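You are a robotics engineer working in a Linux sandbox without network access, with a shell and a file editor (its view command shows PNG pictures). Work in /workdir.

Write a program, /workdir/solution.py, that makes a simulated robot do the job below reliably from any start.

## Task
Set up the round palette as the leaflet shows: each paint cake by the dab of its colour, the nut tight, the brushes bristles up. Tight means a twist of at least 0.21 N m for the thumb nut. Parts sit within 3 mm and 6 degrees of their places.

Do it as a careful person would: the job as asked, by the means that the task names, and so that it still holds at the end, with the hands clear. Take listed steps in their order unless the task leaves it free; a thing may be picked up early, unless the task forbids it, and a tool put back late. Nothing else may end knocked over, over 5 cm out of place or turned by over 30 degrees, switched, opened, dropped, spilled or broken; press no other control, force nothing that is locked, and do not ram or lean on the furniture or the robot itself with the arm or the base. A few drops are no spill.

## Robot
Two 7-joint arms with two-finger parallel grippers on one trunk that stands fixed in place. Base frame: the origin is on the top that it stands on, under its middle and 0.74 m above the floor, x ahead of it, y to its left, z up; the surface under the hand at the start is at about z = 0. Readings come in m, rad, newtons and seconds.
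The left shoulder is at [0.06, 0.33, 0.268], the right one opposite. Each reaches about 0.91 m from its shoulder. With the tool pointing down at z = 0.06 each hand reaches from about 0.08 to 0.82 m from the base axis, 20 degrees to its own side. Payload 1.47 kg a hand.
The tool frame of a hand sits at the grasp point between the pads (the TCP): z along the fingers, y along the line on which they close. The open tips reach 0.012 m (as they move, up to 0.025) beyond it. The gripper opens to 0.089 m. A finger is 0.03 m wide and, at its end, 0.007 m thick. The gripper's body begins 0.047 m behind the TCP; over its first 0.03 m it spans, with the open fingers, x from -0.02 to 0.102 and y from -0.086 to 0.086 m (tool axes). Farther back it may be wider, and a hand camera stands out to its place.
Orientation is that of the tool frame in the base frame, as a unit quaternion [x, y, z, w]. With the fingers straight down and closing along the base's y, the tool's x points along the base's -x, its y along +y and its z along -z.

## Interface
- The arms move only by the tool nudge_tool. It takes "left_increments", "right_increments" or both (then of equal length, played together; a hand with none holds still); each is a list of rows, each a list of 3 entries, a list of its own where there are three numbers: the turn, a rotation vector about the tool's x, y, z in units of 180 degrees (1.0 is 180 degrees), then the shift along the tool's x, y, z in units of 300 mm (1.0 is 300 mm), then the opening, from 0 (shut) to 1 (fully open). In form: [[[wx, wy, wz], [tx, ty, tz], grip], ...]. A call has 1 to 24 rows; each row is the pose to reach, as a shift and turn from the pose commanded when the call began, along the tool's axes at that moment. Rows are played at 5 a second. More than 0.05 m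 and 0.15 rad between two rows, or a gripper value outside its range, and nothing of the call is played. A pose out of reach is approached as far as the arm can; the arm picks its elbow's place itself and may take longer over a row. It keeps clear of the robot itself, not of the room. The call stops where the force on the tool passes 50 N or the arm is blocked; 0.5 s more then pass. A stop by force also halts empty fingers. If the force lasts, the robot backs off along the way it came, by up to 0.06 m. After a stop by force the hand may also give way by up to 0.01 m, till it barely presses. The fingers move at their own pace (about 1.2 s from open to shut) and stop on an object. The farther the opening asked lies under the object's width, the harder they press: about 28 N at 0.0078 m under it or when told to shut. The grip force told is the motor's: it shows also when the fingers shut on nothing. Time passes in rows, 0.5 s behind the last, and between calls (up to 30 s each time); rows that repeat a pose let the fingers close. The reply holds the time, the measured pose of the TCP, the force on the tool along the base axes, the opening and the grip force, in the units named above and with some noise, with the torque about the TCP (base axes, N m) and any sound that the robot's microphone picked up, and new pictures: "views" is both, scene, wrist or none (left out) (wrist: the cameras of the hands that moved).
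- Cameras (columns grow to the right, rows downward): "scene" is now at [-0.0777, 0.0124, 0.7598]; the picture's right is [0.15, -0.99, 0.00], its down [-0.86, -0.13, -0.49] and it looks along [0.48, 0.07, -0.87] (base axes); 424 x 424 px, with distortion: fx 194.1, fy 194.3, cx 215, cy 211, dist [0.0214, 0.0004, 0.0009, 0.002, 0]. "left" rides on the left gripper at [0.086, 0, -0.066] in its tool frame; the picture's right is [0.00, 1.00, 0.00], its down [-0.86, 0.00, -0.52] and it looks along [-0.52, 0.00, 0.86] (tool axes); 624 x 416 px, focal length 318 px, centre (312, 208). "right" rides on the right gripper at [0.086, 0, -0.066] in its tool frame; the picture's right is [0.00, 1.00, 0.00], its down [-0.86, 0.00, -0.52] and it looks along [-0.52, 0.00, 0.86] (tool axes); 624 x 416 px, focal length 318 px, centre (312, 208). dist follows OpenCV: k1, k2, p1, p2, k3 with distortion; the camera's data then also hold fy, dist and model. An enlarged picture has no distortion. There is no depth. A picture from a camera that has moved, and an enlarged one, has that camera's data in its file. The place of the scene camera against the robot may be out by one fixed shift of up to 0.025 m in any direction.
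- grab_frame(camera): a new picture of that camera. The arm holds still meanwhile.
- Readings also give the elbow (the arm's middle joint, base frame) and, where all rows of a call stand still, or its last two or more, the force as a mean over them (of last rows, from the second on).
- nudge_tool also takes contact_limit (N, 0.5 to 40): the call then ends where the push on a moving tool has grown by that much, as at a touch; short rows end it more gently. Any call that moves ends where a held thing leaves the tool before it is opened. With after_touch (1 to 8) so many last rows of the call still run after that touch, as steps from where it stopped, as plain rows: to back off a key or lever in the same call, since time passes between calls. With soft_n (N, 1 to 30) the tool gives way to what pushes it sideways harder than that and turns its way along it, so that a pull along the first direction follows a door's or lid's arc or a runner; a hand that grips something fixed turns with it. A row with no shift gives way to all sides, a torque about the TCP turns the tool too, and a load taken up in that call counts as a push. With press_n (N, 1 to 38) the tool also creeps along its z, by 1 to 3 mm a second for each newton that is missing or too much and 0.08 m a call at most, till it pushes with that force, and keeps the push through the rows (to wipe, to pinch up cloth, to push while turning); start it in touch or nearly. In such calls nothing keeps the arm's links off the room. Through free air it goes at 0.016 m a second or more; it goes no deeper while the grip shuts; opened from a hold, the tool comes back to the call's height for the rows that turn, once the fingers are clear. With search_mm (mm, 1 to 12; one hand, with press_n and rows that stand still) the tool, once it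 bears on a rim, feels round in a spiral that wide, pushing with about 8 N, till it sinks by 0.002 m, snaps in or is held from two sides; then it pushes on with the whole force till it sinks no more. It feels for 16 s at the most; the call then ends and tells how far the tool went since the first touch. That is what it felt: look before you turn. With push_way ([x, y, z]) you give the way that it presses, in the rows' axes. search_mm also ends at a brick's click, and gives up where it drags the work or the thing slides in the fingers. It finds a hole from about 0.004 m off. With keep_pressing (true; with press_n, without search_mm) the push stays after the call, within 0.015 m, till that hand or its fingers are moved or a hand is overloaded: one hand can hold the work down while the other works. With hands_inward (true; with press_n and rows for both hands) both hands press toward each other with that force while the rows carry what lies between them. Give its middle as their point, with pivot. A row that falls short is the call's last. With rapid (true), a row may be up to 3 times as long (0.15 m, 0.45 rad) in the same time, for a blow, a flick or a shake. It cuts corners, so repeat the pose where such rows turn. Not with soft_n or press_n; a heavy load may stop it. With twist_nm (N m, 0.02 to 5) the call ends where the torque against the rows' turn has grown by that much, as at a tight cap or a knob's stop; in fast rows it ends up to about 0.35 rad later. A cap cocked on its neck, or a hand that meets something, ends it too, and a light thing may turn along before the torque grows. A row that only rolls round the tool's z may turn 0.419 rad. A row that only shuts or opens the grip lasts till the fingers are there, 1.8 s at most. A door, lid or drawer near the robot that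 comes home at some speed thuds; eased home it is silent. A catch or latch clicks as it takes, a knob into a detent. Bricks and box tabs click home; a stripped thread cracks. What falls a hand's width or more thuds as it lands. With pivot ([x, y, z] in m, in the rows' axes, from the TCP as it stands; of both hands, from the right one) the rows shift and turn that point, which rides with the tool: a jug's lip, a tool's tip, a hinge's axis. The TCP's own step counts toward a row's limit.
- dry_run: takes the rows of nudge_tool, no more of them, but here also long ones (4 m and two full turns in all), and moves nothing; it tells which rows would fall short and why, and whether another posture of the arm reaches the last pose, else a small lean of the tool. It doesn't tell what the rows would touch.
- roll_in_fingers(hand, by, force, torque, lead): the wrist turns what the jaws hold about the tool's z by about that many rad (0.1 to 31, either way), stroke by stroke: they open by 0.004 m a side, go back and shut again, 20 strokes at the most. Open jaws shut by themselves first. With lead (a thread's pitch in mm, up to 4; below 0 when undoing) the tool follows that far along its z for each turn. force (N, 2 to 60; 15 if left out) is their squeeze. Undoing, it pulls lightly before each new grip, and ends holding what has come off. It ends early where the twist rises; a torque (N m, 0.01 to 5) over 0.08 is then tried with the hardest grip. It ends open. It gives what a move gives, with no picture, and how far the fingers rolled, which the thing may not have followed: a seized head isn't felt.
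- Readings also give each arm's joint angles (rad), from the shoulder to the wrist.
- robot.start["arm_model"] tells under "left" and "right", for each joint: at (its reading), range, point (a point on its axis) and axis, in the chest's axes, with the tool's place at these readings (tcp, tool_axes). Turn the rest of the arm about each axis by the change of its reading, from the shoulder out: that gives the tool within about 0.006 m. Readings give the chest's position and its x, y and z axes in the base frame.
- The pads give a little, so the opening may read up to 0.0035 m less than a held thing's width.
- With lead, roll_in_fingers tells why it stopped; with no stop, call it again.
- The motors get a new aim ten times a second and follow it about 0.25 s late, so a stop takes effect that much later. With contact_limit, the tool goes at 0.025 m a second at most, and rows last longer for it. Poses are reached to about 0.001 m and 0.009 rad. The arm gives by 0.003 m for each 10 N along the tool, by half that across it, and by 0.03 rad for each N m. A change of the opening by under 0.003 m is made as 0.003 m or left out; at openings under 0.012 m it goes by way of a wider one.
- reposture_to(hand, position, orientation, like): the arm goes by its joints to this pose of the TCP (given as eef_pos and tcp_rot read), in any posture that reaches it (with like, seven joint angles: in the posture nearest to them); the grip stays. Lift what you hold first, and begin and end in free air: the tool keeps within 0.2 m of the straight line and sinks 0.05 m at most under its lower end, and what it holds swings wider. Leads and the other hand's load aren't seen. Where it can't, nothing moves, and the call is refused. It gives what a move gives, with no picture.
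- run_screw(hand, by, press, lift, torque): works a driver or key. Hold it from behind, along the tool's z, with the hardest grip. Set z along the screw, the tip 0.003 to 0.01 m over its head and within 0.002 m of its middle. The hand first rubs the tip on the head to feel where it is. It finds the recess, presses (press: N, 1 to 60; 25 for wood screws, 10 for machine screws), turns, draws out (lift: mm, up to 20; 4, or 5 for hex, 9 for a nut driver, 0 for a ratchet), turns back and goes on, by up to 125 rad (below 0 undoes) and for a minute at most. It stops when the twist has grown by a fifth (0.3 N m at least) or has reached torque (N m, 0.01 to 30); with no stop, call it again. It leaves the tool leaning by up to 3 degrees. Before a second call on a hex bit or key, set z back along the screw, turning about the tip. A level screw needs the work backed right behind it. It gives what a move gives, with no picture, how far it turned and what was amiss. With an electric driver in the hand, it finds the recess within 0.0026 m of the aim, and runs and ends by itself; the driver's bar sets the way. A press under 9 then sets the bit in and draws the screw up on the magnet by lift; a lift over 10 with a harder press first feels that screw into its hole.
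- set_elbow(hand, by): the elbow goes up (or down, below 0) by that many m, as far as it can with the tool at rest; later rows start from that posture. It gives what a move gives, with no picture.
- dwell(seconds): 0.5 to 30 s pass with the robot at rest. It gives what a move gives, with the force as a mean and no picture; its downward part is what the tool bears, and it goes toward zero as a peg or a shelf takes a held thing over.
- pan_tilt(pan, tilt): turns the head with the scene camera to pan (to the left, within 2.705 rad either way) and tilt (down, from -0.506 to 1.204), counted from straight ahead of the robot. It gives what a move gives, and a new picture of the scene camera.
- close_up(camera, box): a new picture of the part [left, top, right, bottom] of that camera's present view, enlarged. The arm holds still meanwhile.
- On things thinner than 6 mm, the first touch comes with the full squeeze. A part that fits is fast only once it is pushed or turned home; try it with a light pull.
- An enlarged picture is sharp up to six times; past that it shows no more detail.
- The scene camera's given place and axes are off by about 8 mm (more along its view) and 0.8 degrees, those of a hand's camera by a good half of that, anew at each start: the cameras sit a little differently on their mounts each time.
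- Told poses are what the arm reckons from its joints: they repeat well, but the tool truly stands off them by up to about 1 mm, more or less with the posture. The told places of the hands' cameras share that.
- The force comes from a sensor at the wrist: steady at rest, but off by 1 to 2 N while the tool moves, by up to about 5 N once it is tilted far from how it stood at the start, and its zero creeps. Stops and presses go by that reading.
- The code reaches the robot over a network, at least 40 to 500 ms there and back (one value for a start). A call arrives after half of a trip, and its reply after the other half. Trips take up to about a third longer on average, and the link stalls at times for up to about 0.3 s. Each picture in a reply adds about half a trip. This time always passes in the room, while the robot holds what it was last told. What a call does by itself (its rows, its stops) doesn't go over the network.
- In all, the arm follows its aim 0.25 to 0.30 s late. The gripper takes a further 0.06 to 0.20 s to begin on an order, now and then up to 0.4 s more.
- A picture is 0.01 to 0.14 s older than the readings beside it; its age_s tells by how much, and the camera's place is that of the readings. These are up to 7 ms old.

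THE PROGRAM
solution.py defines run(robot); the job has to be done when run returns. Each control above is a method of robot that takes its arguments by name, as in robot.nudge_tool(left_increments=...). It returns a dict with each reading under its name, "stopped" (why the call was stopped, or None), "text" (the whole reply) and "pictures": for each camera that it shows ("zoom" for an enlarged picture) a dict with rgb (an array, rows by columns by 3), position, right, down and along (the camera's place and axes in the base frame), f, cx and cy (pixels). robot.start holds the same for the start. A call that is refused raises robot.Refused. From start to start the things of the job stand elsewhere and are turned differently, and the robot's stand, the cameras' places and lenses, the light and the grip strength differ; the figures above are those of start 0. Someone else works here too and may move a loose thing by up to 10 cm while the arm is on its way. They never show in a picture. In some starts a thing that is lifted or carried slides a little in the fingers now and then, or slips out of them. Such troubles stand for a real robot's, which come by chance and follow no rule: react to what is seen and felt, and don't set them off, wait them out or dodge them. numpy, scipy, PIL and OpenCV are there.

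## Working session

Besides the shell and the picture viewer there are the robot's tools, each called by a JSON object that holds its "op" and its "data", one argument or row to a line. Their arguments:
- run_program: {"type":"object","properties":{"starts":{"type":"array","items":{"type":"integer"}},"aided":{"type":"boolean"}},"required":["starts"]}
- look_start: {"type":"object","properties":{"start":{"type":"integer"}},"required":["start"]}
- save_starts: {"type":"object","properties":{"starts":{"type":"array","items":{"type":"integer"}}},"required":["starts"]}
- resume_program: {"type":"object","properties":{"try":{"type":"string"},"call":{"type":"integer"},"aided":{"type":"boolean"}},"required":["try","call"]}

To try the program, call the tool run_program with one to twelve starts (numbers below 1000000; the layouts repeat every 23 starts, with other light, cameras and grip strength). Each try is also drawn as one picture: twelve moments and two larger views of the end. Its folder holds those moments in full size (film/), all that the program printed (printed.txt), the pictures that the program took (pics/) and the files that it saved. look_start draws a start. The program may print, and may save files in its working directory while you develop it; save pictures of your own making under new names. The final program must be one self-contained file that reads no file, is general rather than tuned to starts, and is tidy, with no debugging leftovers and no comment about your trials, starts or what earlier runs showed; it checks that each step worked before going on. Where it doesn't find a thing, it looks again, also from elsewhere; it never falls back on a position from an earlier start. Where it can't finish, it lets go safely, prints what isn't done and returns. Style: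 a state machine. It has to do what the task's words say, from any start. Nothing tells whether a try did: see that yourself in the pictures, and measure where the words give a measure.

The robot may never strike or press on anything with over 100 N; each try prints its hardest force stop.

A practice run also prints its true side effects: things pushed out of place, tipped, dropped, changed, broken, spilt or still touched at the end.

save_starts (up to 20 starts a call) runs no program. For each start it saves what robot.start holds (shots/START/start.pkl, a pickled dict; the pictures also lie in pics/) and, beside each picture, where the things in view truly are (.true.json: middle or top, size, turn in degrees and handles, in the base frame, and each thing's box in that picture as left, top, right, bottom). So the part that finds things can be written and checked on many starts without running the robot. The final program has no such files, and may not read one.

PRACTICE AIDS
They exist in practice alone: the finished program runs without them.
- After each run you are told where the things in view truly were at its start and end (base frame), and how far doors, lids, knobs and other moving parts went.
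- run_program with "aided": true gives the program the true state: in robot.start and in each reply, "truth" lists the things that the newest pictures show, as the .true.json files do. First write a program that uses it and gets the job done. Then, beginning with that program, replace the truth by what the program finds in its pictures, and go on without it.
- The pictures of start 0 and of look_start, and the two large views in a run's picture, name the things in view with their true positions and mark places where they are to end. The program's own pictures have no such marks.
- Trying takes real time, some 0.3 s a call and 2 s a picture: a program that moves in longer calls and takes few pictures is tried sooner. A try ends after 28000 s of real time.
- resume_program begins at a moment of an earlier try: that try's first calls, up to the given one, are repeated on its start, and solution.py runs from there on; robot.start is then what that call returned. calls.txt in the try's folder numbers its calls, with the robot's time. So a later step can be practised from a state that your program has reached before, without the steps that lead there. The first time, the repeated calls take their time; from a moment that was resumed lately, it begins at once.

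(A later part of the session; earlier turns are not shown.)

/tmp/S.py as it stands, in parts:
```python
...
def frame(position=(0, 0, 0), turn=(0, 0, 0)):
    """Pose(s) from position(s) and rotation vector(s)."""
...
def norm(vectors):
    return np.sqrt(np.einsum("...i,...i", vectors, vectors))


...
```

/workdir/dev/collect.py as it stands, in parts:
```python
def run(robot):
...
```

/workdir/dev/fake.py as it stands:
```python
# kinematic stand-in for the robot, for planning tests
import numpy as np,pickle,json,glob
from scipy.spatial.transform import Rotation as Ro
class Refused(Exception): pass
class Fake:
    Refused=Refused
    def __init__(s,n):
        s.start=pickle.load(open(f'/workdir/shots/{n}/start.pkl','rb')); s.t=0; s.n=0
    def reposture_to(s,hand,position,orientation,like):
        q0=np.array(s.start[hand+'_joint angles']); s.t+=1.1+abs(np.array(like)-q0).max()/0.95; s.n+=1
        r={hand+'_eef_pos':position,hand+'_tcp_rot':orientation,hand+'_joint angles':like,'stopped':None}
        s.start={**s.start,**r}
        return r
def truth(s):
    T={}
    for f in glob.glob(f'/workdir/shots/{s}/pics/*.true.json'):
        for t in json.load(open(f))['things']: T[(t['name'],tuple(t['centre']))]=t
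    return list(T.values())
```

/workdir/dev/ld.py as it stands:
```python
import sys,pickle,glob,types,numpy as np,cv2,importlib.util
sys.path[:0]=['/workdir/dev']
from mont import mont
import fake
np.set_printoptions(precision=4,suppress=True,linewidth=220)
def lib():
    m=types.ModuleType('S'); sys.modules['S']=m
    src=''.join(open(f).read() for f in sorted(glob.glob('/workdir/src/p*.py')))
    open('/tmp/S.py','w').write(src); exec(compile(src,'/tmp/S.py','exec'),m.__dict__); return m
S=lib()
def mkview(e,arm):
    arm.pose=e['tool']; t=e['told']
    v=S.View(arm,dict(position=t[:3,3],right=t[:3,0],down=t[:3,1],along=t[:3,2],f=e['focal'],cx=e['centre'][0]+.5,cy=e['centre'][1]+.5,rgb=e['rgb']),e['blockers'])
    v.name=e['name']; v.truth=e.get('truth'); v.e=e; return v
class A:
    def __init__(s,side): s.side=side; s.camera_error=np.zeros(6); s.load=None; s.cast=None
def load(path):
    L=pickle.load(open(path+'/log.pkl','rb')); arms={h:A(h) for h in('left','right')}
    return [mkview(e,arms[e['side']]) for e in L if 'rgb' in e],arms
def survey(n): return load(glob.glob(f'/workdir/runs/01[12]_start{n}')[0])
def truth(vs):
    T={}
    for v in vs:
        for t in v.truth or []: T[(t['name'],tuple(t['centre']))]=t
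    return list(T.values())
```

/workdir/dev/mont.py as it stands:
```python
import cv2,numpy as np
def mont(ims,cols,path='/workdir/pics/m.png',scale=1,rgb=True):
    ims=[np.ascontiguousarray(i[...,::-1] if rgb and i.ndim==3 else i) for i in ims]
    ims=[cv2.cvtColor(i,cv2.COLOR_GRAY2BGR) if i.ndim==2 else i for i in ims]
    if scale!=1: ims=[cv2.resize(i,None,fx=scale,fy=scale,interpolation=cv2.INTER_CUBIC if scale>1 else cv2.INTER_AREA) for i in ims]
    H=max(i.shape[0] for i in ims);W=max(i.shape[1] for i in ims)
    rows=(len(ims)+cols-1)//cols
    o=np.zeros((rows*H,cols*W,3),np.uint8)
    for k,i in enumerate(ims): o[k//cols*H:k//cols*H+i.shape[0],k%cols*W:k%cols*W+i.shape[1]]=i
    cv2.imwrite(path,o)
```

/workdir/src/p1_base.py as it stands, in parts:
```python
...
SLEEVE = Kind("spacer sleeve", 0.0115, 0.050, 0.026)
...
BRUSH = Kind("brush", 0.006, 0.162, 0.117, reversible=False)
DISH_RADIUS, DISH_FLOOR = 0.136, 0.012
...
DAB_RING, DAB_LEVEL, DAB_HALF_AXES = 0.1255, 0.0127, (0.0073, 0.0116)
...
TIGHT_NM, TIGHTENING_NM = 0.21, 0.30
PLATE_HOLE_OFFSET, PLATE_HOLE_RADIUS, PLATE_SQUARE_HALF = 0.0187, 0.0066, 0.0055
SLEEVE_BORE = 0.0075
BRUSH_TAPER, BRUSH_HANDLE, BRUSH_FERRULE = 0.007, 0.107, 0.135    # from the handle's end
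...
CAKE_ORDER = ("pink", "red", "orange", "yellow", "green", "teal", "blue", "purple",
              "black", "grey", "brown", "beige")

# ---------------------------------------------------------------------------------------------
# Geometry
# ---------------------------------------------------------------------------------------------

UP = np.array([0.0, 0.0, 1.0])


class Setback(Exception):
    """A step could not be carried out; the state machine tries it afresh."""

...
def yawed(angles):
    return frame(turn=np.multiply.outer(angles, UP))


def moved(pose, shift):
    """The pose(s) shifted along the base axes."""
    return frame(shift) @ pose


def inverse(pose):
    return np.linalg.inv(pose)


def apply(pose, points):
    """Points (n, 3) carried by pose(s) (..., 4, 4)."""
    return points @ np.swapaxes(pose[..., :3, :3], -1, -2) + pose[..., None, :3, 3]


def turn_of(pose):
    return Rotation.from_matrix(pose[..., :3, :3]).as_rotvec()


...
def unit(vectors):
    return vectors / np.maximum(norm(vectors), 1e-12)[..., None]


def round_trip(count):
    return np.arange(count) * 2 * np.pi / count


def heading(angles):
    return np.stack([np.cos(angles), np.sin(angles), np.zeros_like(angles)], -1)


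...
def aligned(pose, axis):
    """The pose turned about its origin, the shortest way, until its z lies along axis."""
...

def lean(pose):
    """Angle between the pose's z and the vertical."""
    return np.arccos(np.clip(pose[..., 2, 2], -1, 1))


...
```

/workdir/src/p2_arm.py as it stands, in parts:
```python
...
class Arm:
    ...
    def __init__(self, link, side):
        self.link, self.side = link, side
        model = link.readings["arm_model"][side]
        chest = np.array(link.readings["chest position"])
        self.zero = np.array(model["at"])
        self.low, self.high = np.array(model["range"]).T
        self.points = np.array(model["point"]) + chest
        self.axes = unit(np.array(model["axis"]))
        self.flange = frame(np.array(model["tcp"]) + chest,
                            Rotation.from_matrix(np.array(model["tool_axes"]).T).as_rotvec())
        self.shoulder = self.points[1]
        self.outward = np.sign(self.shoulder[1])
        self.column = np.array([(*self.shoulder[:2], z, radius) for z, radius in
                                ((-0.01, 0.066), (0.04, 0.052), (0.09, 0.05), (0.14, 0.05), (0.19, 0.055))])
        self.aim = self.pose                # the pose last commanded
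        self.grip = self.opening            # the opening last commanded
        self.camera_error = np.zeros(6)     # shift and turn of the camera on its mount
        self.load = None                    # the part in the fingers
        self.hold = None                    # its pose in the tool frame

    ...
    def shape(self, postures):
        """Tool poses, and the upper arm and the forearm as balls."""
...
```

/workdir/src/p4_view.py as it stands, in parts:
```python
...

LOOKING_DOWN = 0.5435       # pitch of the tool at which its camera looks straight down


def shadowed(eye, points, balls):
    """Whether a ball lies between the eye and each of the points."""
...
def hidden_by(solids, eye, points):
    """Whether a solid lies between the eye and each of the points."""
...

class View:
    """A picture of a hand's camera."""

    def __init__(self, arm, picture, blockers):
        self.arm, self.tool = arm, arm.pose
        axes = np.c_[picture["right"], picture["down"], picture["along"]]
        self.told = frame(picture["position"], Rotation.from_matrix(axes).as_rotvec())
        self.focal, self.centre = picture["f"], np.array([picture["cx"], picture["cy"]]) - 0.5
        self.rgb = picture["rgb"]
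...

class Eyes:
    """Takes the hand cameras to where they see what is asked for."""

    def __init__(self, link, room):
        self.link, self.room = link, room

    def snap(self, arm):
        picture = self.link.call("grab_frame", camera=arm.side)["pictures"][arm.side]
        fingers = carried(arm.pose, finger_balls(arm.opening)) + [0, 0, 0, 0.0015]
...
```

View /workdir/pics/m.png

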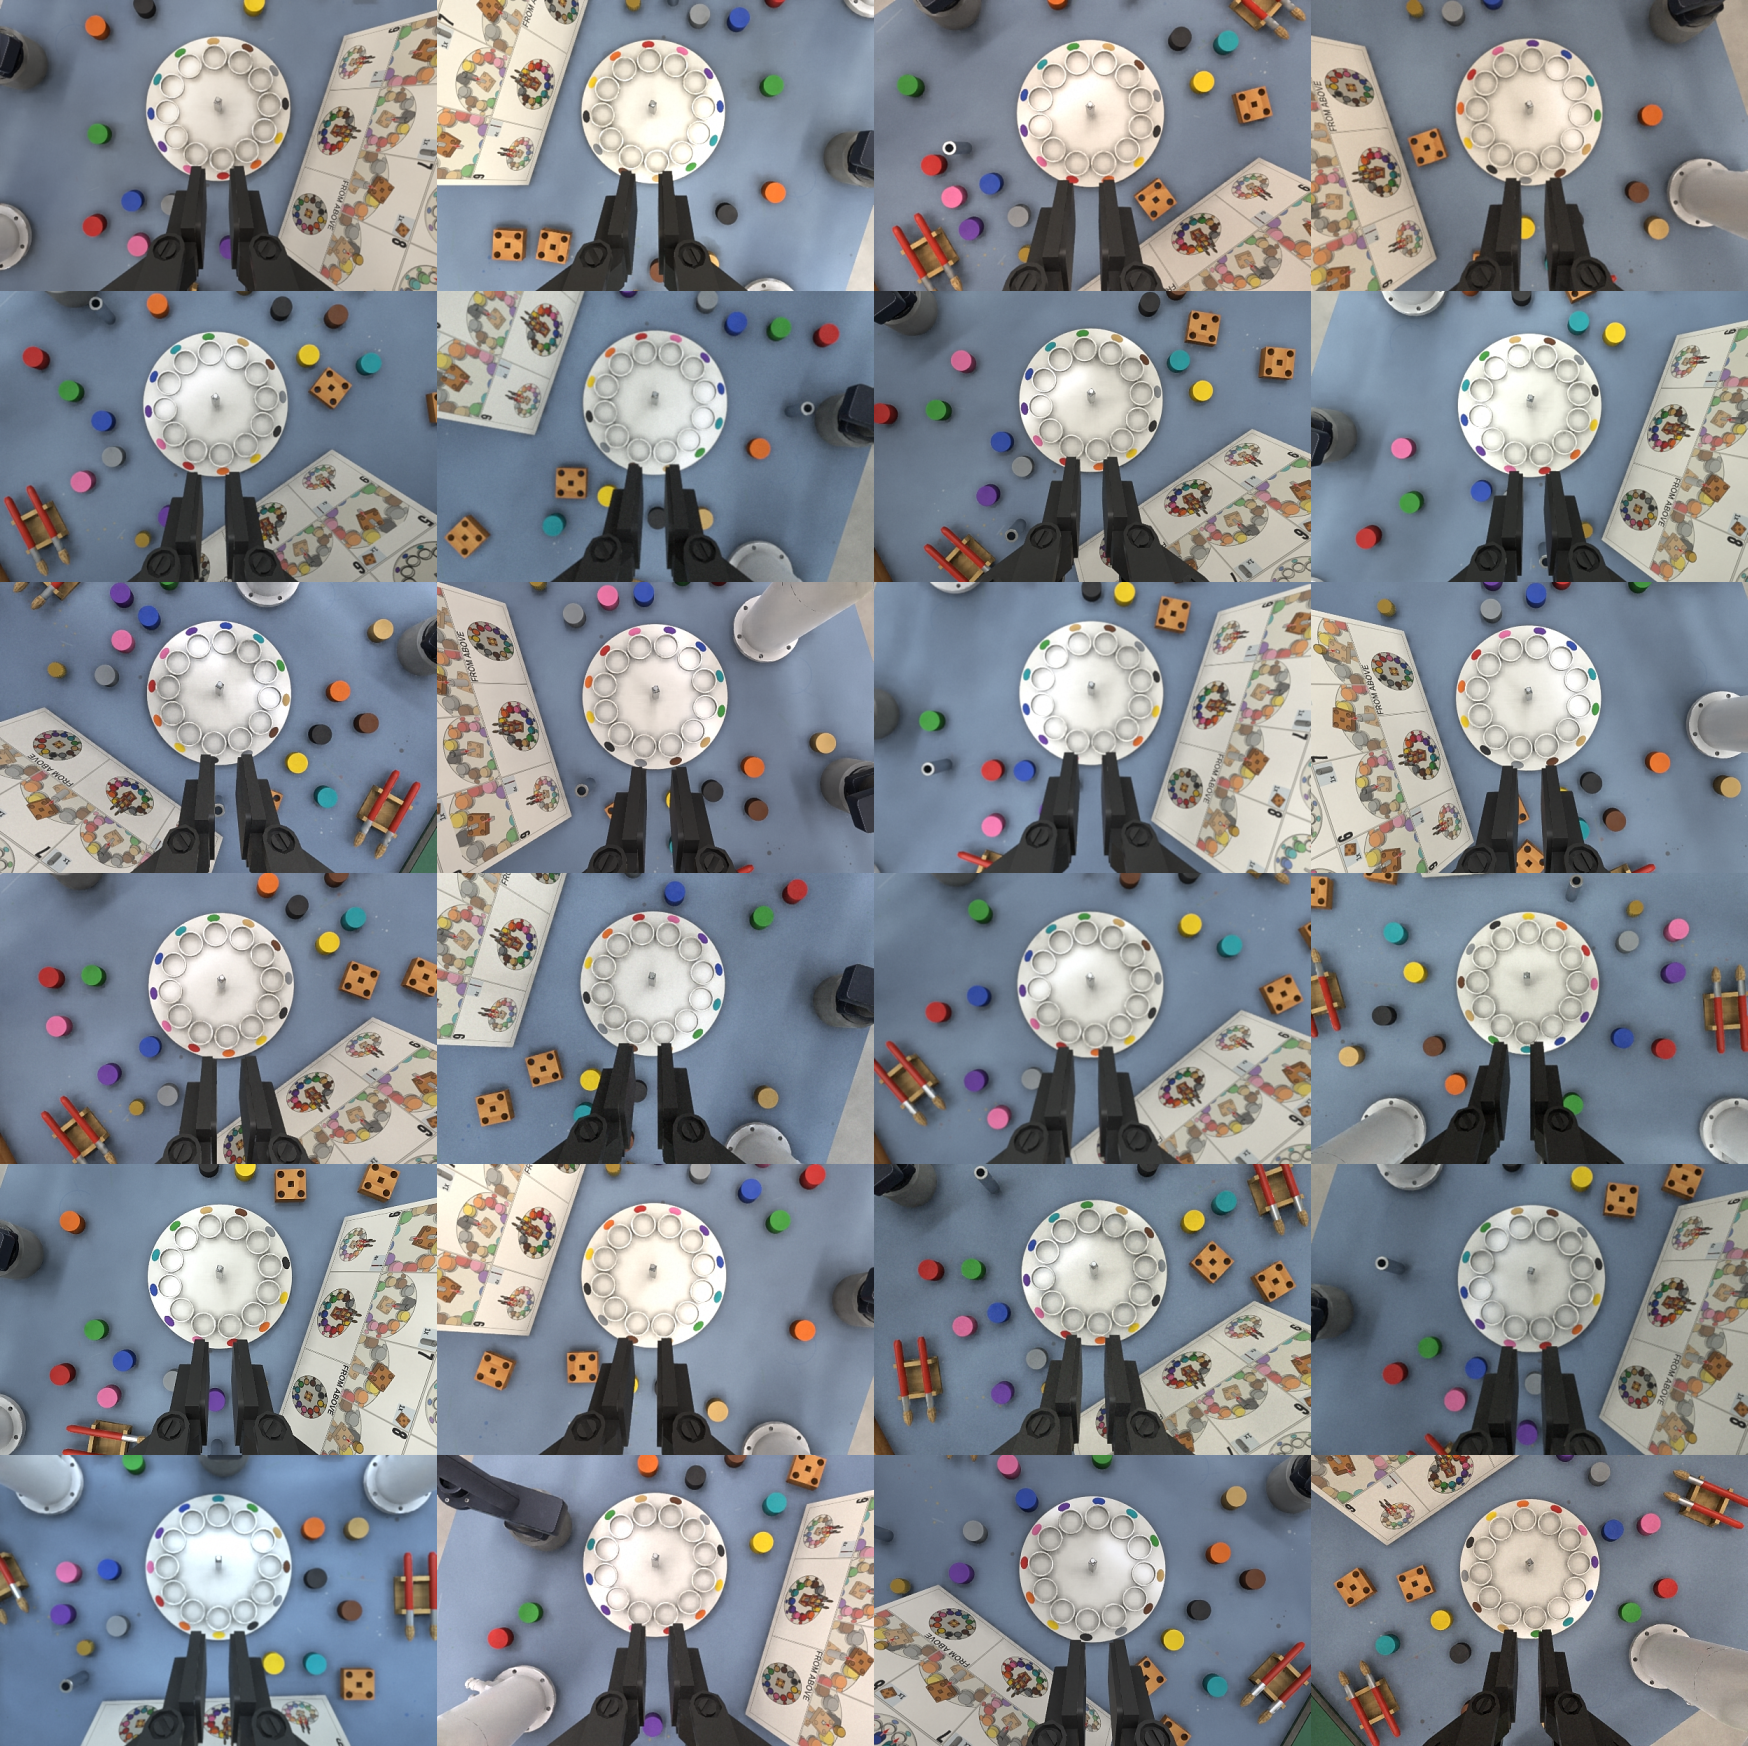

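```bash
cd /workdir; python - <<'E'
p='src/p4_view.py'; s=open(p).read()
a=s.index('class View:'); b=s.index('class Eyes:')
new='''def tint_of(colours):
    """Log ratios of red and of blue to green; they do not depend on the brightness."""
    logs = np.log(np.maximum(colours, 8))
    return logs[..., ::2] - logs[..., 1:2]


def mat_tint(rgb):
    """The tint of the mat in a picture that shows much of it: the commonest bluish one."""
    colours = cv2.blur(rgb, (5, 5))[::4, ::4].reshape(-1, 3).astype(float)
    tints = tint_of(colours[colours[:, 1] > 80])
    blueness = tints[:, 1] - tints[:, 0]
    tint = np.median(tints[blueness >= np.median(blueness)], 0)
    for _ in range(3):
        gaps = norm(tints - tint)
        tint = np.median(tints[gaps <= max(0.08, gaps.min())], 0)
    return tint


class View:
    """A picture of a hand's camera, balanced so that the mat has its usual colour."""

    def __init__(self, arm, picture, blockers):
        self.arm, self.tool, self.blockers = arm, arm.pose, blockers
        axes = np.c_[picture["right"], picture["down"], picture["along"]]
        self.told = frame(picture["position"], Rotation.from_matrix(axes).as_rotvec())
        self.focal, self.centre = picture["f"], np.array([picture["cx"], picture["cy"]]) - 0.5
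        rgb = np.ascontiguousarray(picture["rgb"])
        self.size = np.array(rgb.shape[1::-1])
        if arm.mat_tint is None:
            arm.mat_tint = mat_tint(rgb)
        smooth = cv2.blur(rgb.astype(np.float32), (3, 3))
        mat = (norm(tint_of(smooth) - arm.mat_tint) < 0.08) & (smooth[..., 1] > 60)
        green = np.median(smooth[mat, 1]) if mat.mean() > 0.03 else MAT_COLOUR[1]
        gain = MAT_COLOUR / (green * np.exp(np.insert(arm.mat_tint, 1, 0)))
        self.image = (rgb * gain).astype(np.float32)

    @property
    def pose(self):
        return self.told @ frame(*self.arm.camera_error.reshape(2, 3))

    @property
    def eye(self):
        return self.pose[:3, 3]

    def pixels(self, points):
        pose = self.pose
        local = (points - pose[:3, 3]) @ pose[:3, :3]
        return local[..., :2] / np.maximum(local[..., 2:], 1e-3) * self.focal + self.centre

    def on_level(self, pixels, level):
        """The points at that height which the pixels show."""
        flat = (np.asarray(pixels, float) - self.centre) / self.focal
        rays = np.concatenate([flat, np.ones_like(flat[..., :1])], -1) @ self.pose[:3, :3].T
        return self.eye + rays * (level - self.eye[2]) / np.minimum(rays[..., 2:], -1e-3)

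    def frames(self, pixels):
        return ((pixels > 3) & (pixels < self.size - 4)).all(-1)

    def shows(self, points, solids=()):
        """Whether the points lie in the picture, with no solid and none of the robot before them."""
        shown = self.frames(self.pixels(points)) & ~shadowed(self.eye, points, self.blockers)
        if len(solids) and shown.any():
            shown[shown] = ~hidden_by(solids, self.eye, points[shown])
        return shown

    def sample(self, pixels):
        """The colours at pixels (..., 2)."""
        grid = pixels.reshape(-1, pixels.shape[-2], 2).astype(np.float32)
        colours = cv2.remap(self.image, grid, None, cv2.INTER_LINEAR, borderMode=cv2.BORDER_REPLICATE)
        return colours.reshape(pixels.shape[:-1] + (3,))

    def colours(self, points):
        return self.sample(self.pixels(points))

    def plan(self, centre, reach, level, cell=PLAN_CELL):
        """The picture as a map of the plane at that height: (its points, their colours)."""
        steps = np.arange(-reach, reach, cell)
        points = np.stack(np.meshgrid(centre[0] + steps, centre[1] + steps, [level]), -1)[:, :, 0]
        return points, self.colours(points)


'''
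s=s[:a]+new+s[b:]
s=s.replace("LOOKING_DOWN = 0.5435       # pitch of the tool at which its camera looks straight down\n","LOOKING_DOWN = 0.5435       # pitch of the tool at which its camera looks straight down\nMAT_COLOUR = np.array([112.0, 130.0, 152.0])\nPLAN_CELL = 0.0015\n")
open(p,'w').write(s)
p='src/p2_arm.py'; s=open(p).read()
s=s.replace("        self.load = None  ","        self.mat_tint = None                # the mat's tint as that camera sees it\n        self.load = None  ")
open(p,'w').write(s)
p='dev/ld.py'; s=open(p).read()
s=s.replace("s.cast=None","s.mat_tint=None").replace("v.name=e","v.rgb=e['rgb']; v.name=e")
open(p,'w').write(s)
E
cat > /tmp/a.py <<'E'
import sys; sys.path.insert(0,'/workdir/dev')
from ld import *
rows={}; ims=[]
for n in range(12):
    vs,arms=survey(n); T=truth(vs)
    print(n,[a.mat_tint for a in arms.values()])
    d=[t for t in T if 'dish' in t['name']][0]
    st=[]
    for v in vs:
        P,c=v.plan(np.array(d['centre']),0.9,0,0.003); P=P[200:530];c=c[:]
        P,c=v.plan(np.array(d['centre']),0.9,0,0.003); P=P[:,130:480]; c=c[:,130:480]
        ok=cv2.resize(v.shows(P[::4,::4].reshape(-1,3)).reshape(P[::4,::4].shape[:2]).astype(np.uint8),P.shape[1::-1],interpolation=cv2.INTER_NEAREST)>0
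        w=S.norm(P[...,:2]-v.eye[:2])+9*~ok
        st.append((w,c))
        for t in T:
            P=np.array([[*t['centre'][:2],t['foot_top_z'][1]]])
            if 'dish' in t['name']: P=np.array([[t['centre'][0]+.04,t['centre'][1]+.03,.012]])
            if 'brush' ==t['name'][-5:]: P=np.array([t['centre']])+[0,0,.005]
            if not v.shows(P)[0]: continue
            u=v.pixels(P)[0].round().astype(int); c=np.median(v.image[u[1]-2:u[1]+3,u[0]-2:u[0]+3].reshape(-1,3),0)
            rows.setdefault(t['name'],[]).append(c)
    k=np.argmin([w for w,c in st],0); C=np.array([c for w,c in st])
    im=np.take_along_axis(C,k[None,...,None],0)[0]
    ims.append(np.clip(im,0,255).astype(np.uint8).transpose(1,0,2)[::-1,::-1])
for k,r in rows.items():
    r=np.array(r); print(k.ljust(20),len(r),np.percentile(r,[5,50,95],axis=0).round().astype(int).tolist())
mont(ims,3)
E
python /tmp/a.py
```

```text
0 [array([-0.1076,  0.1208]), array([-0.0961,  0.1272])]
1 [array([-0.0741,  0.087 ]), array([-0.0664,  0.1076])]
2 [array([-0.1686,  0.1664]), array([-0.1512,  0.1578])]
3 [array([-0.1476,  0.1326]), array([-0.1268,  0.1347])]
4 [array([-0.1346,  0.1747]), array([-0.1037,  0.1495])]
5 [array([-0.1346,  0.137 ]), array([-0.1394,  0.1542])]
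6 [array([-0.1487,  0.1659]), array([-0.1151,  0.1542])]
7 [array([-0.1439,  0.1256]), array([-0.1418,  0.1484])]
8 [array([-0.0967,  0.1244]), array([-0.1515,  0.1487])]
9 [array([-0.1574,  0.1487]), array([-0.142 ,  0.1391])]
10 [array([-0.2231,  0.2303]), array([-0.0902,  0.1506])]
11 [array([-0.131 ,  0.1609]), array([-0.076 ,  0.0989])]
palette dish         124 [[215, 218, 209], [230, 231, 224], [246, 251, 244]]
yellow paint cake    96 [[215, 190, 41], [234, 205, 46], [249, 216, 50]]
orange paint cake    95 [[194, 98, 43], [222, 115, 51], [242, 126, 56]]
red paint cake       72 [[165, 51, 48], [186, 57, 55], [202, 65, 63]]
pink paint cake      89 [[200, 104, 146], [222, 116, 164], [240, 130, 181]]
blue paint cake      99 [[52, 74, 156], [58, 84, 175], [63, 90, 186]]
green paint cake     82 [[65, 140, 63], [71, 151, 69], [78, 167, 77]]
black paint cake     108 [[53, 54, 55], [60, 60, 61], [64, 64, 65]]
purple paint cake    90 [[96, 62, 143], [108, 70, 161], [117, 76, 173]]
teal paint cake      86 [[45, 142, 149], [51, 155, 164], [56, 167, 176]]
brown paint cake     90 [[98, 67, 50], [108, 73, 56], [116, 79, 61]]
grey paint cake      102 [[118, 123, 127], [138, 144, 149], [150, 157, 162]]
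brush plate          156 [[44, 29, 13], [119, 81, 48], [205, 150, 93]]
spacer sleeve        87 [[14, 16, 20], [45, 49, 57], [167, 174, 178]]
beige paint cake     90 [[166, 136, 85], [192, 162, 104], [215, 181, 117]]
class brush          55 [[85, 40, 28], [161, 63, 49], [188, 112, 114]]
leaflet              1 [[165, 163, 150], [165, 163, 150], [165, 163, 150]]
```

View /workdir/pics/m.png

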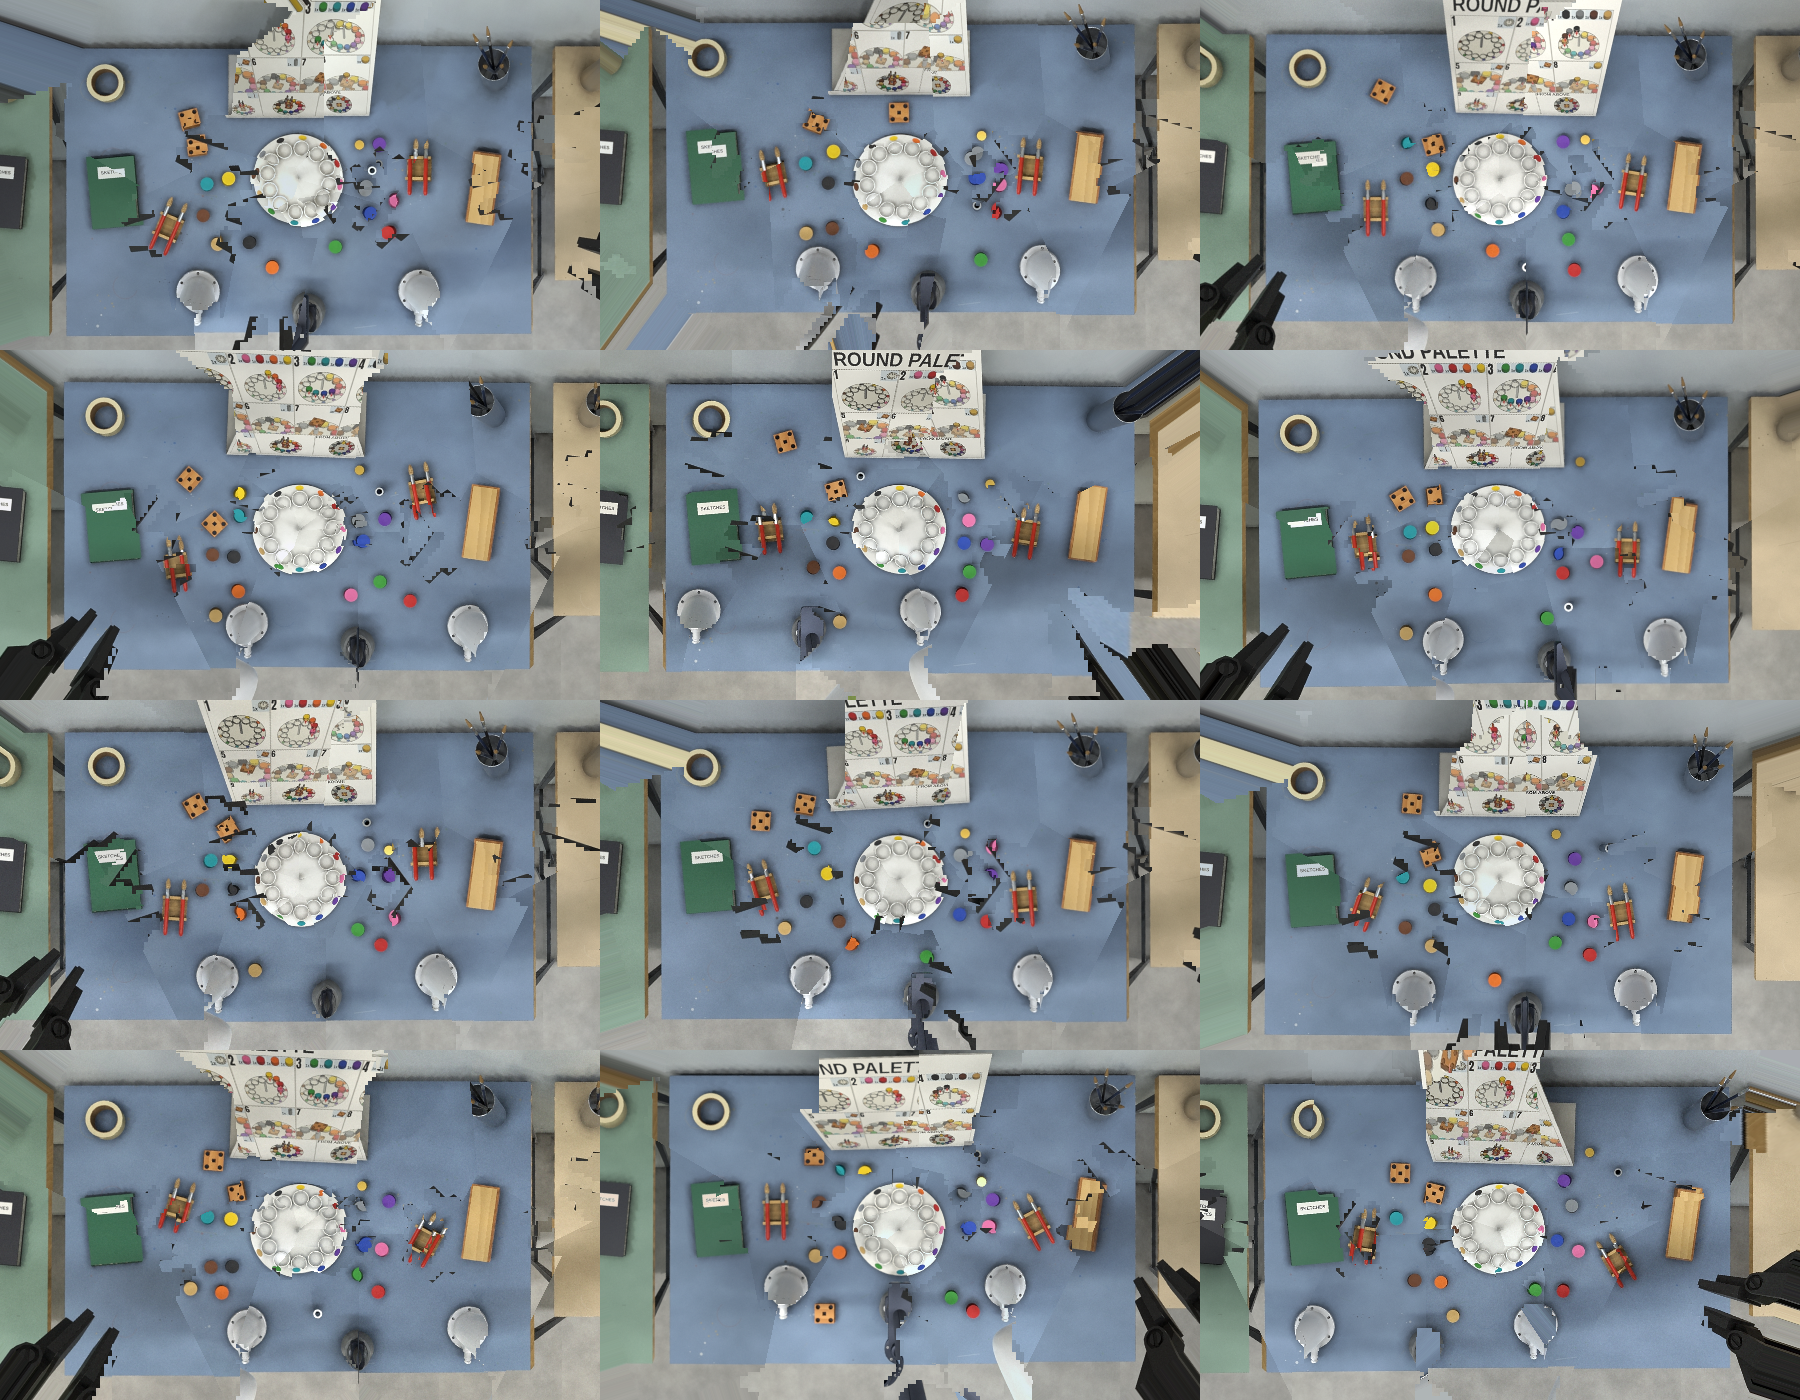

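```bash
cd /workdir; cat > src/p5_fit.py <<'E'
# ---------------------------------------------------------------------------------------------
# Fitting outlines to pictures
#
# An outline is an array (n, 4, 3): for each sample of an edge its point, its tangent and the
# normals of the two faces that meet there.
# ---------------------------------------------------------------------------------------------

EDGE_CONTRAST = 6.0
ON_A_LEVEL = (0.01, 0.01, 0.0002, 0.002, 0.002, 0.2)      # slack of a thing that stands flat
ANY_WAY = (0.005, 0.005, 0.005, 0.15, 0.15, 0.15)
CAMERA_SLACK = np.array([0.004, 0.004, 0.004, 0.01, 0.01, 0.01])


def edge_samples(points, tangents, face, other_face):
    return np.stack(np.broadcast_arrays(points, unit(tangents), face, other_face), 1)


def oval_edge(half_axes, count, centre, face=None, wall=False):
    """A round edge: on a face, on a wall, or where the two meet."""
    outward = heading(round_trip(count) + np.pi / count)
    scale = np.append(np.broadcast_to(half_axes, 2), 0)
    return edge_samples(centre + outward * scale, np.cross(UP, outward) * scale,
                        outward if face is None else face, outward if wall else face)


def square_edge(half_side, count, level, face, wall=False):
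    outward = np.repeat(heading(round_trip(4)), count, 0)
    along = np.cross(UP, outward)
    shares = np.tile(np.linspace(-1, 1, count + 2)[1:-1], 4)[:, None]
    return edge_samples((outward + along * shares) * half_side + level * UP, along,
                        face, outward if wall else face)


def flank_edges(radius, levels, eye):
    """The two lines where a cylinder's wall turns away from the eye."""
    spread = np.arccos(min(radius / norm(eye[:2]), 1))
    outward = heading(np.arctan2(eye[1], eye[0]) + np.repeat([-spread, spread], len(levels)))
    points = outward * radius + np.outer(np.tile(levels, 2), UP)
    return edge_samples(points, UP, unit(eye - points), unit(eye - points))


def placed(pose, outline):
    result = outline @ pose[:3, :3].T
    result[:, 0] += pose[:3, 3]
    return result


def face_outline(kind, side=1):
    """The edges of a part's upper (1) or lower (-1) face."""
    face, level = side * UP, side * kind.height / 2
    if kind.square:
        holes = [oval_edge(PLATE_HOLE_RADIUS, 8, hole + level * UP, face) for hole in PLATE_HOLES]
        return np.concatenate([square_edge(kind.radius, 10, level, face, wall=True),
                               square_edge(PLATE_SQUARE_HALF, 2, level, face), *holes])
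    rim = oval_edge(kind.radius, 36, level * UP, face, wall=True)
    return np.concatenate([rim, oval_edge(SLEEVE_BORE, 24, level * UP, face)]) if kind is SLEEVE else rim


def part_outline(kind, eye):
    """All edges of a part that an eye at that place in its frame may see."""
    foot = -kind.height / 2
    if kind is BRUSH:
        bands = [oval_edge(kind.radius, 16, (foot + level) * UP, wall=True)
                 for level in (BRUSH_HANDLE, BRUSH_FERRULE)]
        return np.concatenate([flank_edges(kind.radius, foot + np.linspace(0.01, BRUSH_FERRULE - 0.002, 30), eye),
                               oval_edge(kind.radius / 2, 8, foot * UP, -UP), *bands])
    faces = [face_outline(kind, 1), face_outline(kind, -1)]
    if not kind.square and norm(eye[:2]) > 0.25 * abs(eye[2]):
        faces.append(flank_edges(kind.radius, np.arange(foot + 0.003, -foot - 0.002, 0.003), eye))
    return np.concatenate(faces)


def dish_outline(eye=None):
    dab = oval_edge(DAB_HALF_AXES, 16, np.array([DAB_RING, 0, DAB_LEVEL]), UP)
    return np.concatenate([oval_edge(DISH_RADIUS - 0.0005, 72, (DISH_FLOOR - 0.001) * UP, UP),
                           *[placed(turn, dab) for turn in yawed(round_trip(len(DAB_ORDER)))]])


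@dataclass
class Trace:
    """The edges that one view shows near an outline."""
    view: View
    points: np.ndarray      # the outline's samples that the view can show, in the thing's frame
    pixels: np.ndarray      # the nearest edge to each
    normals: np.ndarray
    sharp: np.ndarray       # whether there is an edge at all
    share: float            # of the samples that face the camera, those that it can show

    def misfit(self, pose):
        return np.sum((self.view.pixels(apply(pose, self.points)) - self.pixels) * self.normals, 1)


def trace(view, outline_for, pose, reach, solids):
    """Looks across each sample of the outline for the strongest edge within reach (m)."""
    outline = outline_for(apply(inverse(pose), view.eye[None])[0])
    points, tangents, *faces = placed(pose, outline).transpose(1, 0, 2)
    facing = np.max([np.sum(face * unit(view.eye - points), 1) for face in faces], 0) > 0.1
    shown = facing & view.shows(points, solids)
    if not shown.any():
        return None
    points, pixels = points[shown], view.pixels(points[shown])
    along = unit(view.pixels(points + 1e-4 * tangents[shown]) - pixels)
    normals = along[:, ::-1] * [1, -1]
    span = max(reach * view.focal / norm(points - view.eye).mean(), 2)
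    offsets = np.arange(-np.ceil(span) - 1.5, np.ceil(span) + 2, 0.5)
    strips = (pixels[:, None, None] + offsets[:, None, None] * normals[:, None, None]
              + np.array([-1, 0, 1])[:, None] * along[:, None, None])
    profiles = view.sample(strips.reshape(len(points), -1, 2)).reshape(len(points), -1, 3, 3).mean(2)
    slopes, offsets = norm(profiles[:, 4:] - profiles[:, :-4]) / 2, offsets[2:-2]
    before, here, after = slopes[:, :-2], slopes[:, 1:-1], slopes[:, 2:]
    peaks = np.where((here >= before) & (here >= after), here, 0)
    best = (np.sqrt(peaks) * np.exp(-0.5 * (offsets[1:-1] / span) ** 2)).argmax(1)
    rows = np.arange(len(points)), best
    fine = 0.25 * (after - before)[rows] / np.maximum((2 * here - before - after)[rows], 1e-3)
    found = pixels + (offsets[1:-1][best] + np.clip(fine, -0.25, 0.25))[:, None] * normals
    return Trace(view, outline[shown, 0], found, normals, peaks[rows] > EDGE_CONTRAST,
                 shown.sum() / facing.sum())


@dataclass
class Fit:
    pose: np.ndarray
    support: float      # share of the shown samples that lie on an edge
    shown: float        # share of the outline that the best view shows


def fit(views, outline_for, guess, slack, reach, solids=(), axes=np.eye(4), calibrate=False):
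    """Moves a pose until its outline lies on the edges in the views.

    slack tells how far the guess may be out, in shift and turn along the given axes. With
    calibrate, the error of the camera on its mount is fitted too.
    """
    pivot = frame(guess[:3, 3], turn_of(axes))
    arm, slack = views[0].arm, np.array(slack)
    state = np.r_[np.zeros(6), arm.camera_error / CAMERA_SLACK] if calibrate else np.zeros(6)

    def pose_at(state):
        if calibrate:
            arm.camera_error = state[6:] * CAMERA_SLACK
        return pivot @ frame(*(state[:6] * slack).reshape(2, 3)) @ inverse(pivot) @ guess

    def residuals(state):
        pose = pose_at(state)
        misfits = np.concatenate([each.misfit(pose)[each.sharp] for each in traces])
        return np.r_[2 * misfits / np.sqrt(1 + (misfits / tolerance) ** 2), state]

    for shrink in (1, 0.5, 0.25, 0):
        traces = [each for view in views if (each := trace(view, outline_for, pose_at(state), reach * shrink, solids))]
        if not traces:
            return Fit(guess, 0.0, 0.0)
        tolerance = 0.8 + 0.5 * reach * shrink * arm_scale(views[0], guess)
        state = least_squares(residuals, state, max_nfev=6, diff_step=1e-3).x
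    pose = pose_at(state)
    near = [each.sharp & (np.abs(each.misfit(pose)) < 0.9 + 0.0002 * arm_scale(each.view, pose)) for each in traces]
    return Fit(pose, np.concatenate(near).mean(), max(each.share for each in traces))


def arm_scale(view, pose):
    return view.focal / norm(pose[:3, 3] - view.eye)


def edge_field(colours):
    """Direction of the edges in a map, as cosine and sine of twice their angle."""
    smooth = cv2.GaussianBlur(colours, (0, 0), 0.8)
    across, down = (cv2.Sobel(smooth, -1, *order) / 8 for order in ((1, 0), (0, 1)))
    strength = (across ** 2 + down ** 2).sum(-1) + EDGE_CONTRAST ** 2
    return (across ** 2 - down ** 2).sum(-1) / strength, (2 * across * down).sum(-1) / strength


def matches(view, outline, poses, centre, reach, cell=PLAN_CELL, least=0.45):
    """Where a flat outline, in one of the poses about the origin, shows near centre; best first."""
    level = placed(poses[0], outline)[0, 0, 2]
    margin = norm(outline[:, 0, :2]).max()
    points, colours = view.plan(centre, reach + margin, level, cell)
    field = edge_field(colours)
    half = int(margin / cell) + 2
    scores = []
    for pose in poses:
        samples = placed(pose, outline)
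        columns, rows = np.rint(samples[:, 0, :2] / cell).astype(int).T + half
        doubled = 2 * np.arctan2(samples[:, 1, 1], samples[:, 1, 0])
        kernels = np.zeros((2, 2 * half + 1, 2 * half + 1), np.float32)
        np.add.at(kernels, (slice(None), rows, columns), -np.array([np.cos(doubled), np.sin(doubled)]) / len(outline))
        scores.append(sum(cv2.filter2D(part, -1, kernel) for part, kernel in zip(field, kernels)))
    best, turn = np.max(scores, 0), np.argmax(scores, 0)
    peaks = np.argwhere((best > least) & (best == ndimage.maximum_filter(best, half)))
    peaks = sorted((tuple(peak) for peak in peaks), key=lambda peak: -best[peak])
    return [moved(poses[turn[peak]], points[peak] * [1, 1, 0]) for peak in peaks
            if norm(points[peak][:2] - centre[:2]) < reach and view.shows(points[peak][None])[0]]

E
python - <<'E'
p='src/p5_fit.py'; s=open(p).read()
s=s.replace('''def arm_scale(view, pose):
    return view.focal / norm(pose[:3, 3] - view.eye)


''','').replace("arm_scale(views[0], guess)","views[0].scale(guess[:3, 3])").replace("arm_scale(each.view, pose)","each.view.scale(pose[:3, 3])").replace("reach * view.focal / norm(points - view.eye).mean()","reach * view.scale(points).mean()")
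open(p,'w').write(s)
p='src/p4_view.py'; s=open(p).read()
s=s.replace('''    def frames(self''','''    def scale(self, points):
        """Pixels to the metre at the points."""
        return self.focal / norm(points - self.eye)

    def frames(self''')
open(p,'w').write(s)
p='src/p1_base.py'; s=open(p).read()
s=s.replace('''PLATE_HOLE_OFFSET, PLATE_HOLE_RADIUS, PLATE_SQUARE_HALF = 0.0187, 0.0066, 0.0055
''','''PLATE_HOLES = 0.0187 * np.array([(1, 1, 0), (1, -1, 0), (-1, 1, 0), (-1, -1, 0)])
PLATE_HOLE_RADIUS, PLATE_SQUARE_HALF = 0.0066, 0.0055
''')
s=s.replace('''              "black", "grey", "brown", "beige")
''','''              "black", "grey", "brown", "beige")
# The dabs, anticlockwise from the dish's x axis, along which the post's sides run.
DAB_ORDER = ("yellow", "black", "grey", "brown", "beige", "green", "teal", "blue", "purple",
             "pink", "red", "orange")
COLOURS = {"pink": (222, 116, 164), "red": (186, 57, 55), "orange": (222, 115, 51),
           "yellow": (234, 205, 46), "green": (71, 151, 69), "teal": (51, 155, 164),
           "blue": (58, 84, 175), "purple": (108, 70, 161), "black": (60, 60, 61),
           "grey": (138, 144, 149), "brown": (108, 73, 56), "beige": (192, 162, 104),
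           "white": (230, 231, 224), "wood": (205, 140, 80), "brass": (180, 150, 70),
           "lacquer": (170, 55, 45), "mat": (112, 130, 152)}
''')
open(p,'w').write(s)
E
cat > src/p6_find.py <<'E'
# ---------------------------------------------------------------------------------------------
# Finding the kit
# ---------------------------------------------------------------------------------------------


def colour_gap(colours, name):
    """How unlike the named colour these are; light and shade count less than tint."""
    logs = np.log(np.maximum(colours, 0) + 20) - np.log(np.add(COLOURS[name], 20))
    shade = logs.mean(-1, keepdims=True)
    return np.hypot(norm(logs - shade), 0.35 * shade[..., 0])


def find_dish(view, solids=()):
    """The dish's pose, with its x axis toward the first dab, if the view shows it."""
    middle = view.on_level(view.centre, 0)
    turns = np.radians(np.arange(360))
    slots = np.arange(360)[:, None] + np.arange(len(DAB_ORDER)) * 360 // len(DAB_ORDER)
    for pose in matches(view, dish_outline()[:72], np.eye(4)[None], middle, view.eye[2], 0.003, 0.35)[:4]:
        ring = pose[:3, 3] + heading(turns) * DAB_RING + DAB_LEVEL * UP
        colours, shown = view.colours(ring), view.shows(ring)
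        likeness = np.array([shown * (colour_gap(colours, "white") - colour_gap(colours, name))
                             for name in DAB_ORDER]).T
        scores = ndimage.uniform_filter1d(likeness[slots % 360, np.arange(len(DAB_ORDER))].mean(1), 9, mode="wrap")
        if scores.max() > 0.1:
            found = fit([view], dish_outline, pose @ yawed(turns[scores.argmax()]), ON_A_LEVEL, 0.004, solids)
            if found.support > 0.6 and found.shown > 0.35:
                return found.pose
    return None

E
cat > /tmp/a.py <<'E'
import sys,time; sys.path.insert(0,'/workdir/dev')
from ld import *
for n in range(12):
    vs,arms=survey(n); T=truth(vs)
    d=[t for t in T if 'dish' in t['name']][0]
    t0=time.time(); R=[S.find_dish(v) for v in vs]
    print(n,d['centre'][:2],d['yaw']+90,''.join('-' if r is None else ('o' if S.norm(r[:2,3]-d['centre'][:2])<.015 and abs(np.degrees(S.turn_of(r)[2])-d['yaw']-90)<3 else 'X') for r in R),'%.1f'%(time.time()-t0))
    for side,arm in arms.items():
        V=[v for v,r in zip(vs,R) if r is not None and v.arm is arm]; g=[r for v,r in zip(vs,R) if r is not None and v.arm is arm][0]
        f=S.fit(V,S.dish_outline,g,S.ON_A_LEVEL,0.012,calibrate=True); f=S.fit(V,S.dish_outline,f.pose,S.ON_A_LEVEL,0.003,calibrate=True)
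        print('   ',side,len(V),(f.pose[:3,3]*1000).round(1),np.degrees(S.turn_of(f.pose)).round(2),'%.2f'%f.support,(arm.camera_error[:3]*1000).round(1),np.degrees(arm.camera_error[3:]).round(2),'%.1f'%(time.time()-t0))
E
python /tmp/a.py
```

```text
0 [0.388, 0.033] -8.0 ooooo---ooo--o-- 0.8
    left 4 [387.2  35.3   2.2] [-0.18 -0.06 -7.75] 0.95 [ 3.4 -1.2 -0.1] [-0.6   0.13 -0.  ] 0.9
    right 5 [388.2  33.6   1. ] [ 0.39 -0.21 -7.78] 0.95 [-0.   3.8  1.9] [-0.28  0.02 -0.02] 1.1
1 [0.32, 0.084] 8.0 ------------o--- 0.7
    left 1 [320.1  81.4   0.1] [0.06 0.01 8.68] 0.99 [-0.2 -4.7  8.6] [-0.1   0.21  0.06] 0.7Traceback (most recent call last):
  File "/tmp/a.py", line 9, in <module>
    V=[v for v,r in zip(vs,R) if r is not None and v.arm is arm]; g=[r for v,r in zip(vs,R) if r is not None and v.arm is arm][0]
                                                                    ~~~~~~~~~~~~~~~~~~~~~~~~~~~~~~~~~~~~~~~~~~~~~~~~~~~~~~~~~~^^^
IndexError: list index out of range
```

```bash
cd /workdir; sed -i 's/, diff_step=1e-3//' src/p5_fit.py; python - <<'E'
p='src/p6_find.py'; s=open(p).read()
s=s.replace("pose @ yawed(turns[scores.argmax()]), ON_A_LEVEL, 0.004, solids)","pose @ yawed(turns[scores.argmax()]), ROUGHLY_FLAT, 0.006, solids)")
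s=s.replace("return found.pose\n","return levelled(found.pose, 0)\n")
open(p,'w').write(s)
p='src/p5_fit.py'; s=open(p).read()
s=s.replace("ANY_WAY =","ROUGHLY_FLAT = (0.01, 0.01, 0.01, 0.02, 0.02, 0.2)\nANY_WAY =").replace("(0.01, 0.01, 0.0002, 0.002, 0.002, 0.2)","(0.01, 0.01, 0.00005, 0.0005, 0.0005, 0.2)")
open(p,'w').write(s)
p='src/p1_base.py'; s=open(p).read()
s=s.replace('''def lean(pose):''','''def levelled(pose, level):
    """The pose set upright at that height."""
    return moved(aligned(pose, UP), (level - pose[2, 3]) * UP)


def lean(pose):''')
open(p,'w').write(s)
E
python /tmp/a.py
```

```text
0 [0.388, 0.033] -8.0 ooooo---ooo--o-- 1.1
    left 4 [387.5  35.3   0.1] [-0.02  0.   -7.74] 0.94 [ 2.7 -1.3  2. ] [-0.59  0.21  0.02] 1.3
    right 5 [388.3  33.8  -0. ] [ 0.09 -0.05 -7.79] 0.94 [0.3 2.5 2.9] [-0.41 -0.02 -0.  ] 1.6
1 [0.32, 0.084] 8.0 oo-oo---ooooo--- 1.0
    left 5 [320.   84.5   0.1] [-0.   -0.    8.45] 0.92 [-1.3 -1.5  9.8] [-0.1  -0.02  0.26] 1.3
    right 4 [320.6  84.5   0.1] [ 0.04 -0.04  8.46] 0.93 [ 1.9 -1.4 11.6] [0.29 0.18 0.43] 1.6
2 [0.35, 0.08] 0.0 ooooo---ooooo--- 1.0
    left 5 [349.8  80.7   0. ] [ 0.01 -0.    0.04] 0.92 [ 0.4 -1.3  2.4] [-0.15  0.01 -0.19] 1.3
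    right 5 [350.5  80.3   0. ] [ 0.07 -0.02 -0.04] 0.95 [ 1.6 -5.   3.7] [-0.4   0.34  0.38] 1.6
3 [0.344, 0.176] 1.0 ooooo---oooo-oo- 1.0
    left 6 [345.8 175.1   0. ] [-0.11  0.03  1.18] 0.94 [-4.9 -4.6  1.3] [-0.03  0.56 -0.18] 1.3
    right 5 [345.6 174.9   0. ] [ 0.1  -0.06  1.29] 0.96 [-0.4  3.4  0.2] [-0.18  0.4  -0.11] 1.6
4 [0.3, -0.27] 0.0 ooo-o---oooo-oo- 1.0
    left 4 [ 298.7 -270.1    0. ] [-0.06  0.01 -0.09] 0.96 [-5.7  0.2  3.7] [-0.15  0.61  0.04] 1.3
    right 6 [ 299.9 -269.4    0. ] [ 0.07  0.08 -0.03] 0.95 [-1.3 -4.5  6.2] [ 0.14  0.17 -0.44] 1.6
5 [0.389, 0.166] 2.0 ooo-----oooo-oo- 1.0
    left 6 [388.7 166.8   0. ] [-0.12  0.01  1.87] 0.96 [-0.3 -2.7  7.3] [0.52 0.01 0.56] 1.3
    right 3 [389.2 166.6   0. ] [0.   0.01 2.  ] 0.95 [0.5 2.  1.7] [ 0.15  0.19 -0.  ] 1.6
6 [0.35, 0.08] 0.0 ooooo---ooooo-o- 0.9
    left 6 [350.1  80.3   0. ] [-0.05  0.03  0.03] 0.95 [5.  1.1 4.7] [-0.29 -0.01  0.16] 1.2
    right 5 [349.3  80.2   0.1] [ 0.05 -0.02  0.04] 0.95 [-4.6 -5.6  5.6] [-0.37 -0.09  0.34] 1.4
7 [0.343, 0.067] -1.0 ooooo---ooooo--- 0.8
    left 5 [343.3  67.4   0. ] [-0.03 -0.02 -1.01] 0.95 [ 6.2 -0.2 -2.3] [-0.47 -0.28  0.13] 1.0
    right 5 [344.1  67.9   0. ] [ 0.05 -0.01 -0.96] 0.89 [ 2.9 -0.1  7.5] [-0.22  0.22  0.3 ] 1.3
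8 [0.386, 0.079] 0.0 ooo-----oooo-o-- 0.8
    left 5 [384.2  79.8   0. ] [-0.02  0.04 -0.38] 0.95 [ 4.9 -1.4  5.3] [-0.27 -0.18 -0.41] 1.1
    right 3 [386.2  80.6  -0.1] [ 0.02 -0.02 -0.59] 0.96 [-2.   0.6  5.4] [0.1  0.04 0.08] 1.2
9 [0.35, 0.18] 0.0 ooooo---o-o--o-- 0.8
    left 3 [350.1 180.7   0. ] [-0.03  0.   -0.07] 0.95 [ 0.4  0.6 12.9] [ 0.93 -0.55  0.09] 1.0
    right 5 [350.3 179.8   0.1] [ 0.1  -0.01  0.  ] 0.95 [-0.   1.6  5.6] [-0.41 -0.33 -0.05] 1.2
10 [0.224, -0.01] 0.0 ooooo---ooooo--- 0.9
    left 5 [223.8  -9.4   0. ] [-0.02  0.05  0.12] 0.91 [ 0.4 -1.2  8.2] [ 0.09  0.04 -0.2 ] 1.2
    right 5 [223.5  -9.6  -0. ] [0.07 0.05 0.05] 0.94 [-1.1  2.8  2.1] [-0.07  0.14  0.07] 1.4
11 [0.35, -0.22] 0.0 o-oo----ooo--oo- 0.9
    left 3 [ 349.3 -219.2    0. ] [-0.04  0.03 -0.04] 0.97 [-3.9 -4.1  9.3] [0.16 0.34 0.52] 1.1
    right 5 [ 350.8 -219.1   -0. ] [ 0.12  0.01 -0.13] 0.95 [  2.6   1.  -11.9] [ 0.28 -0.34  0.25] 1.4
```

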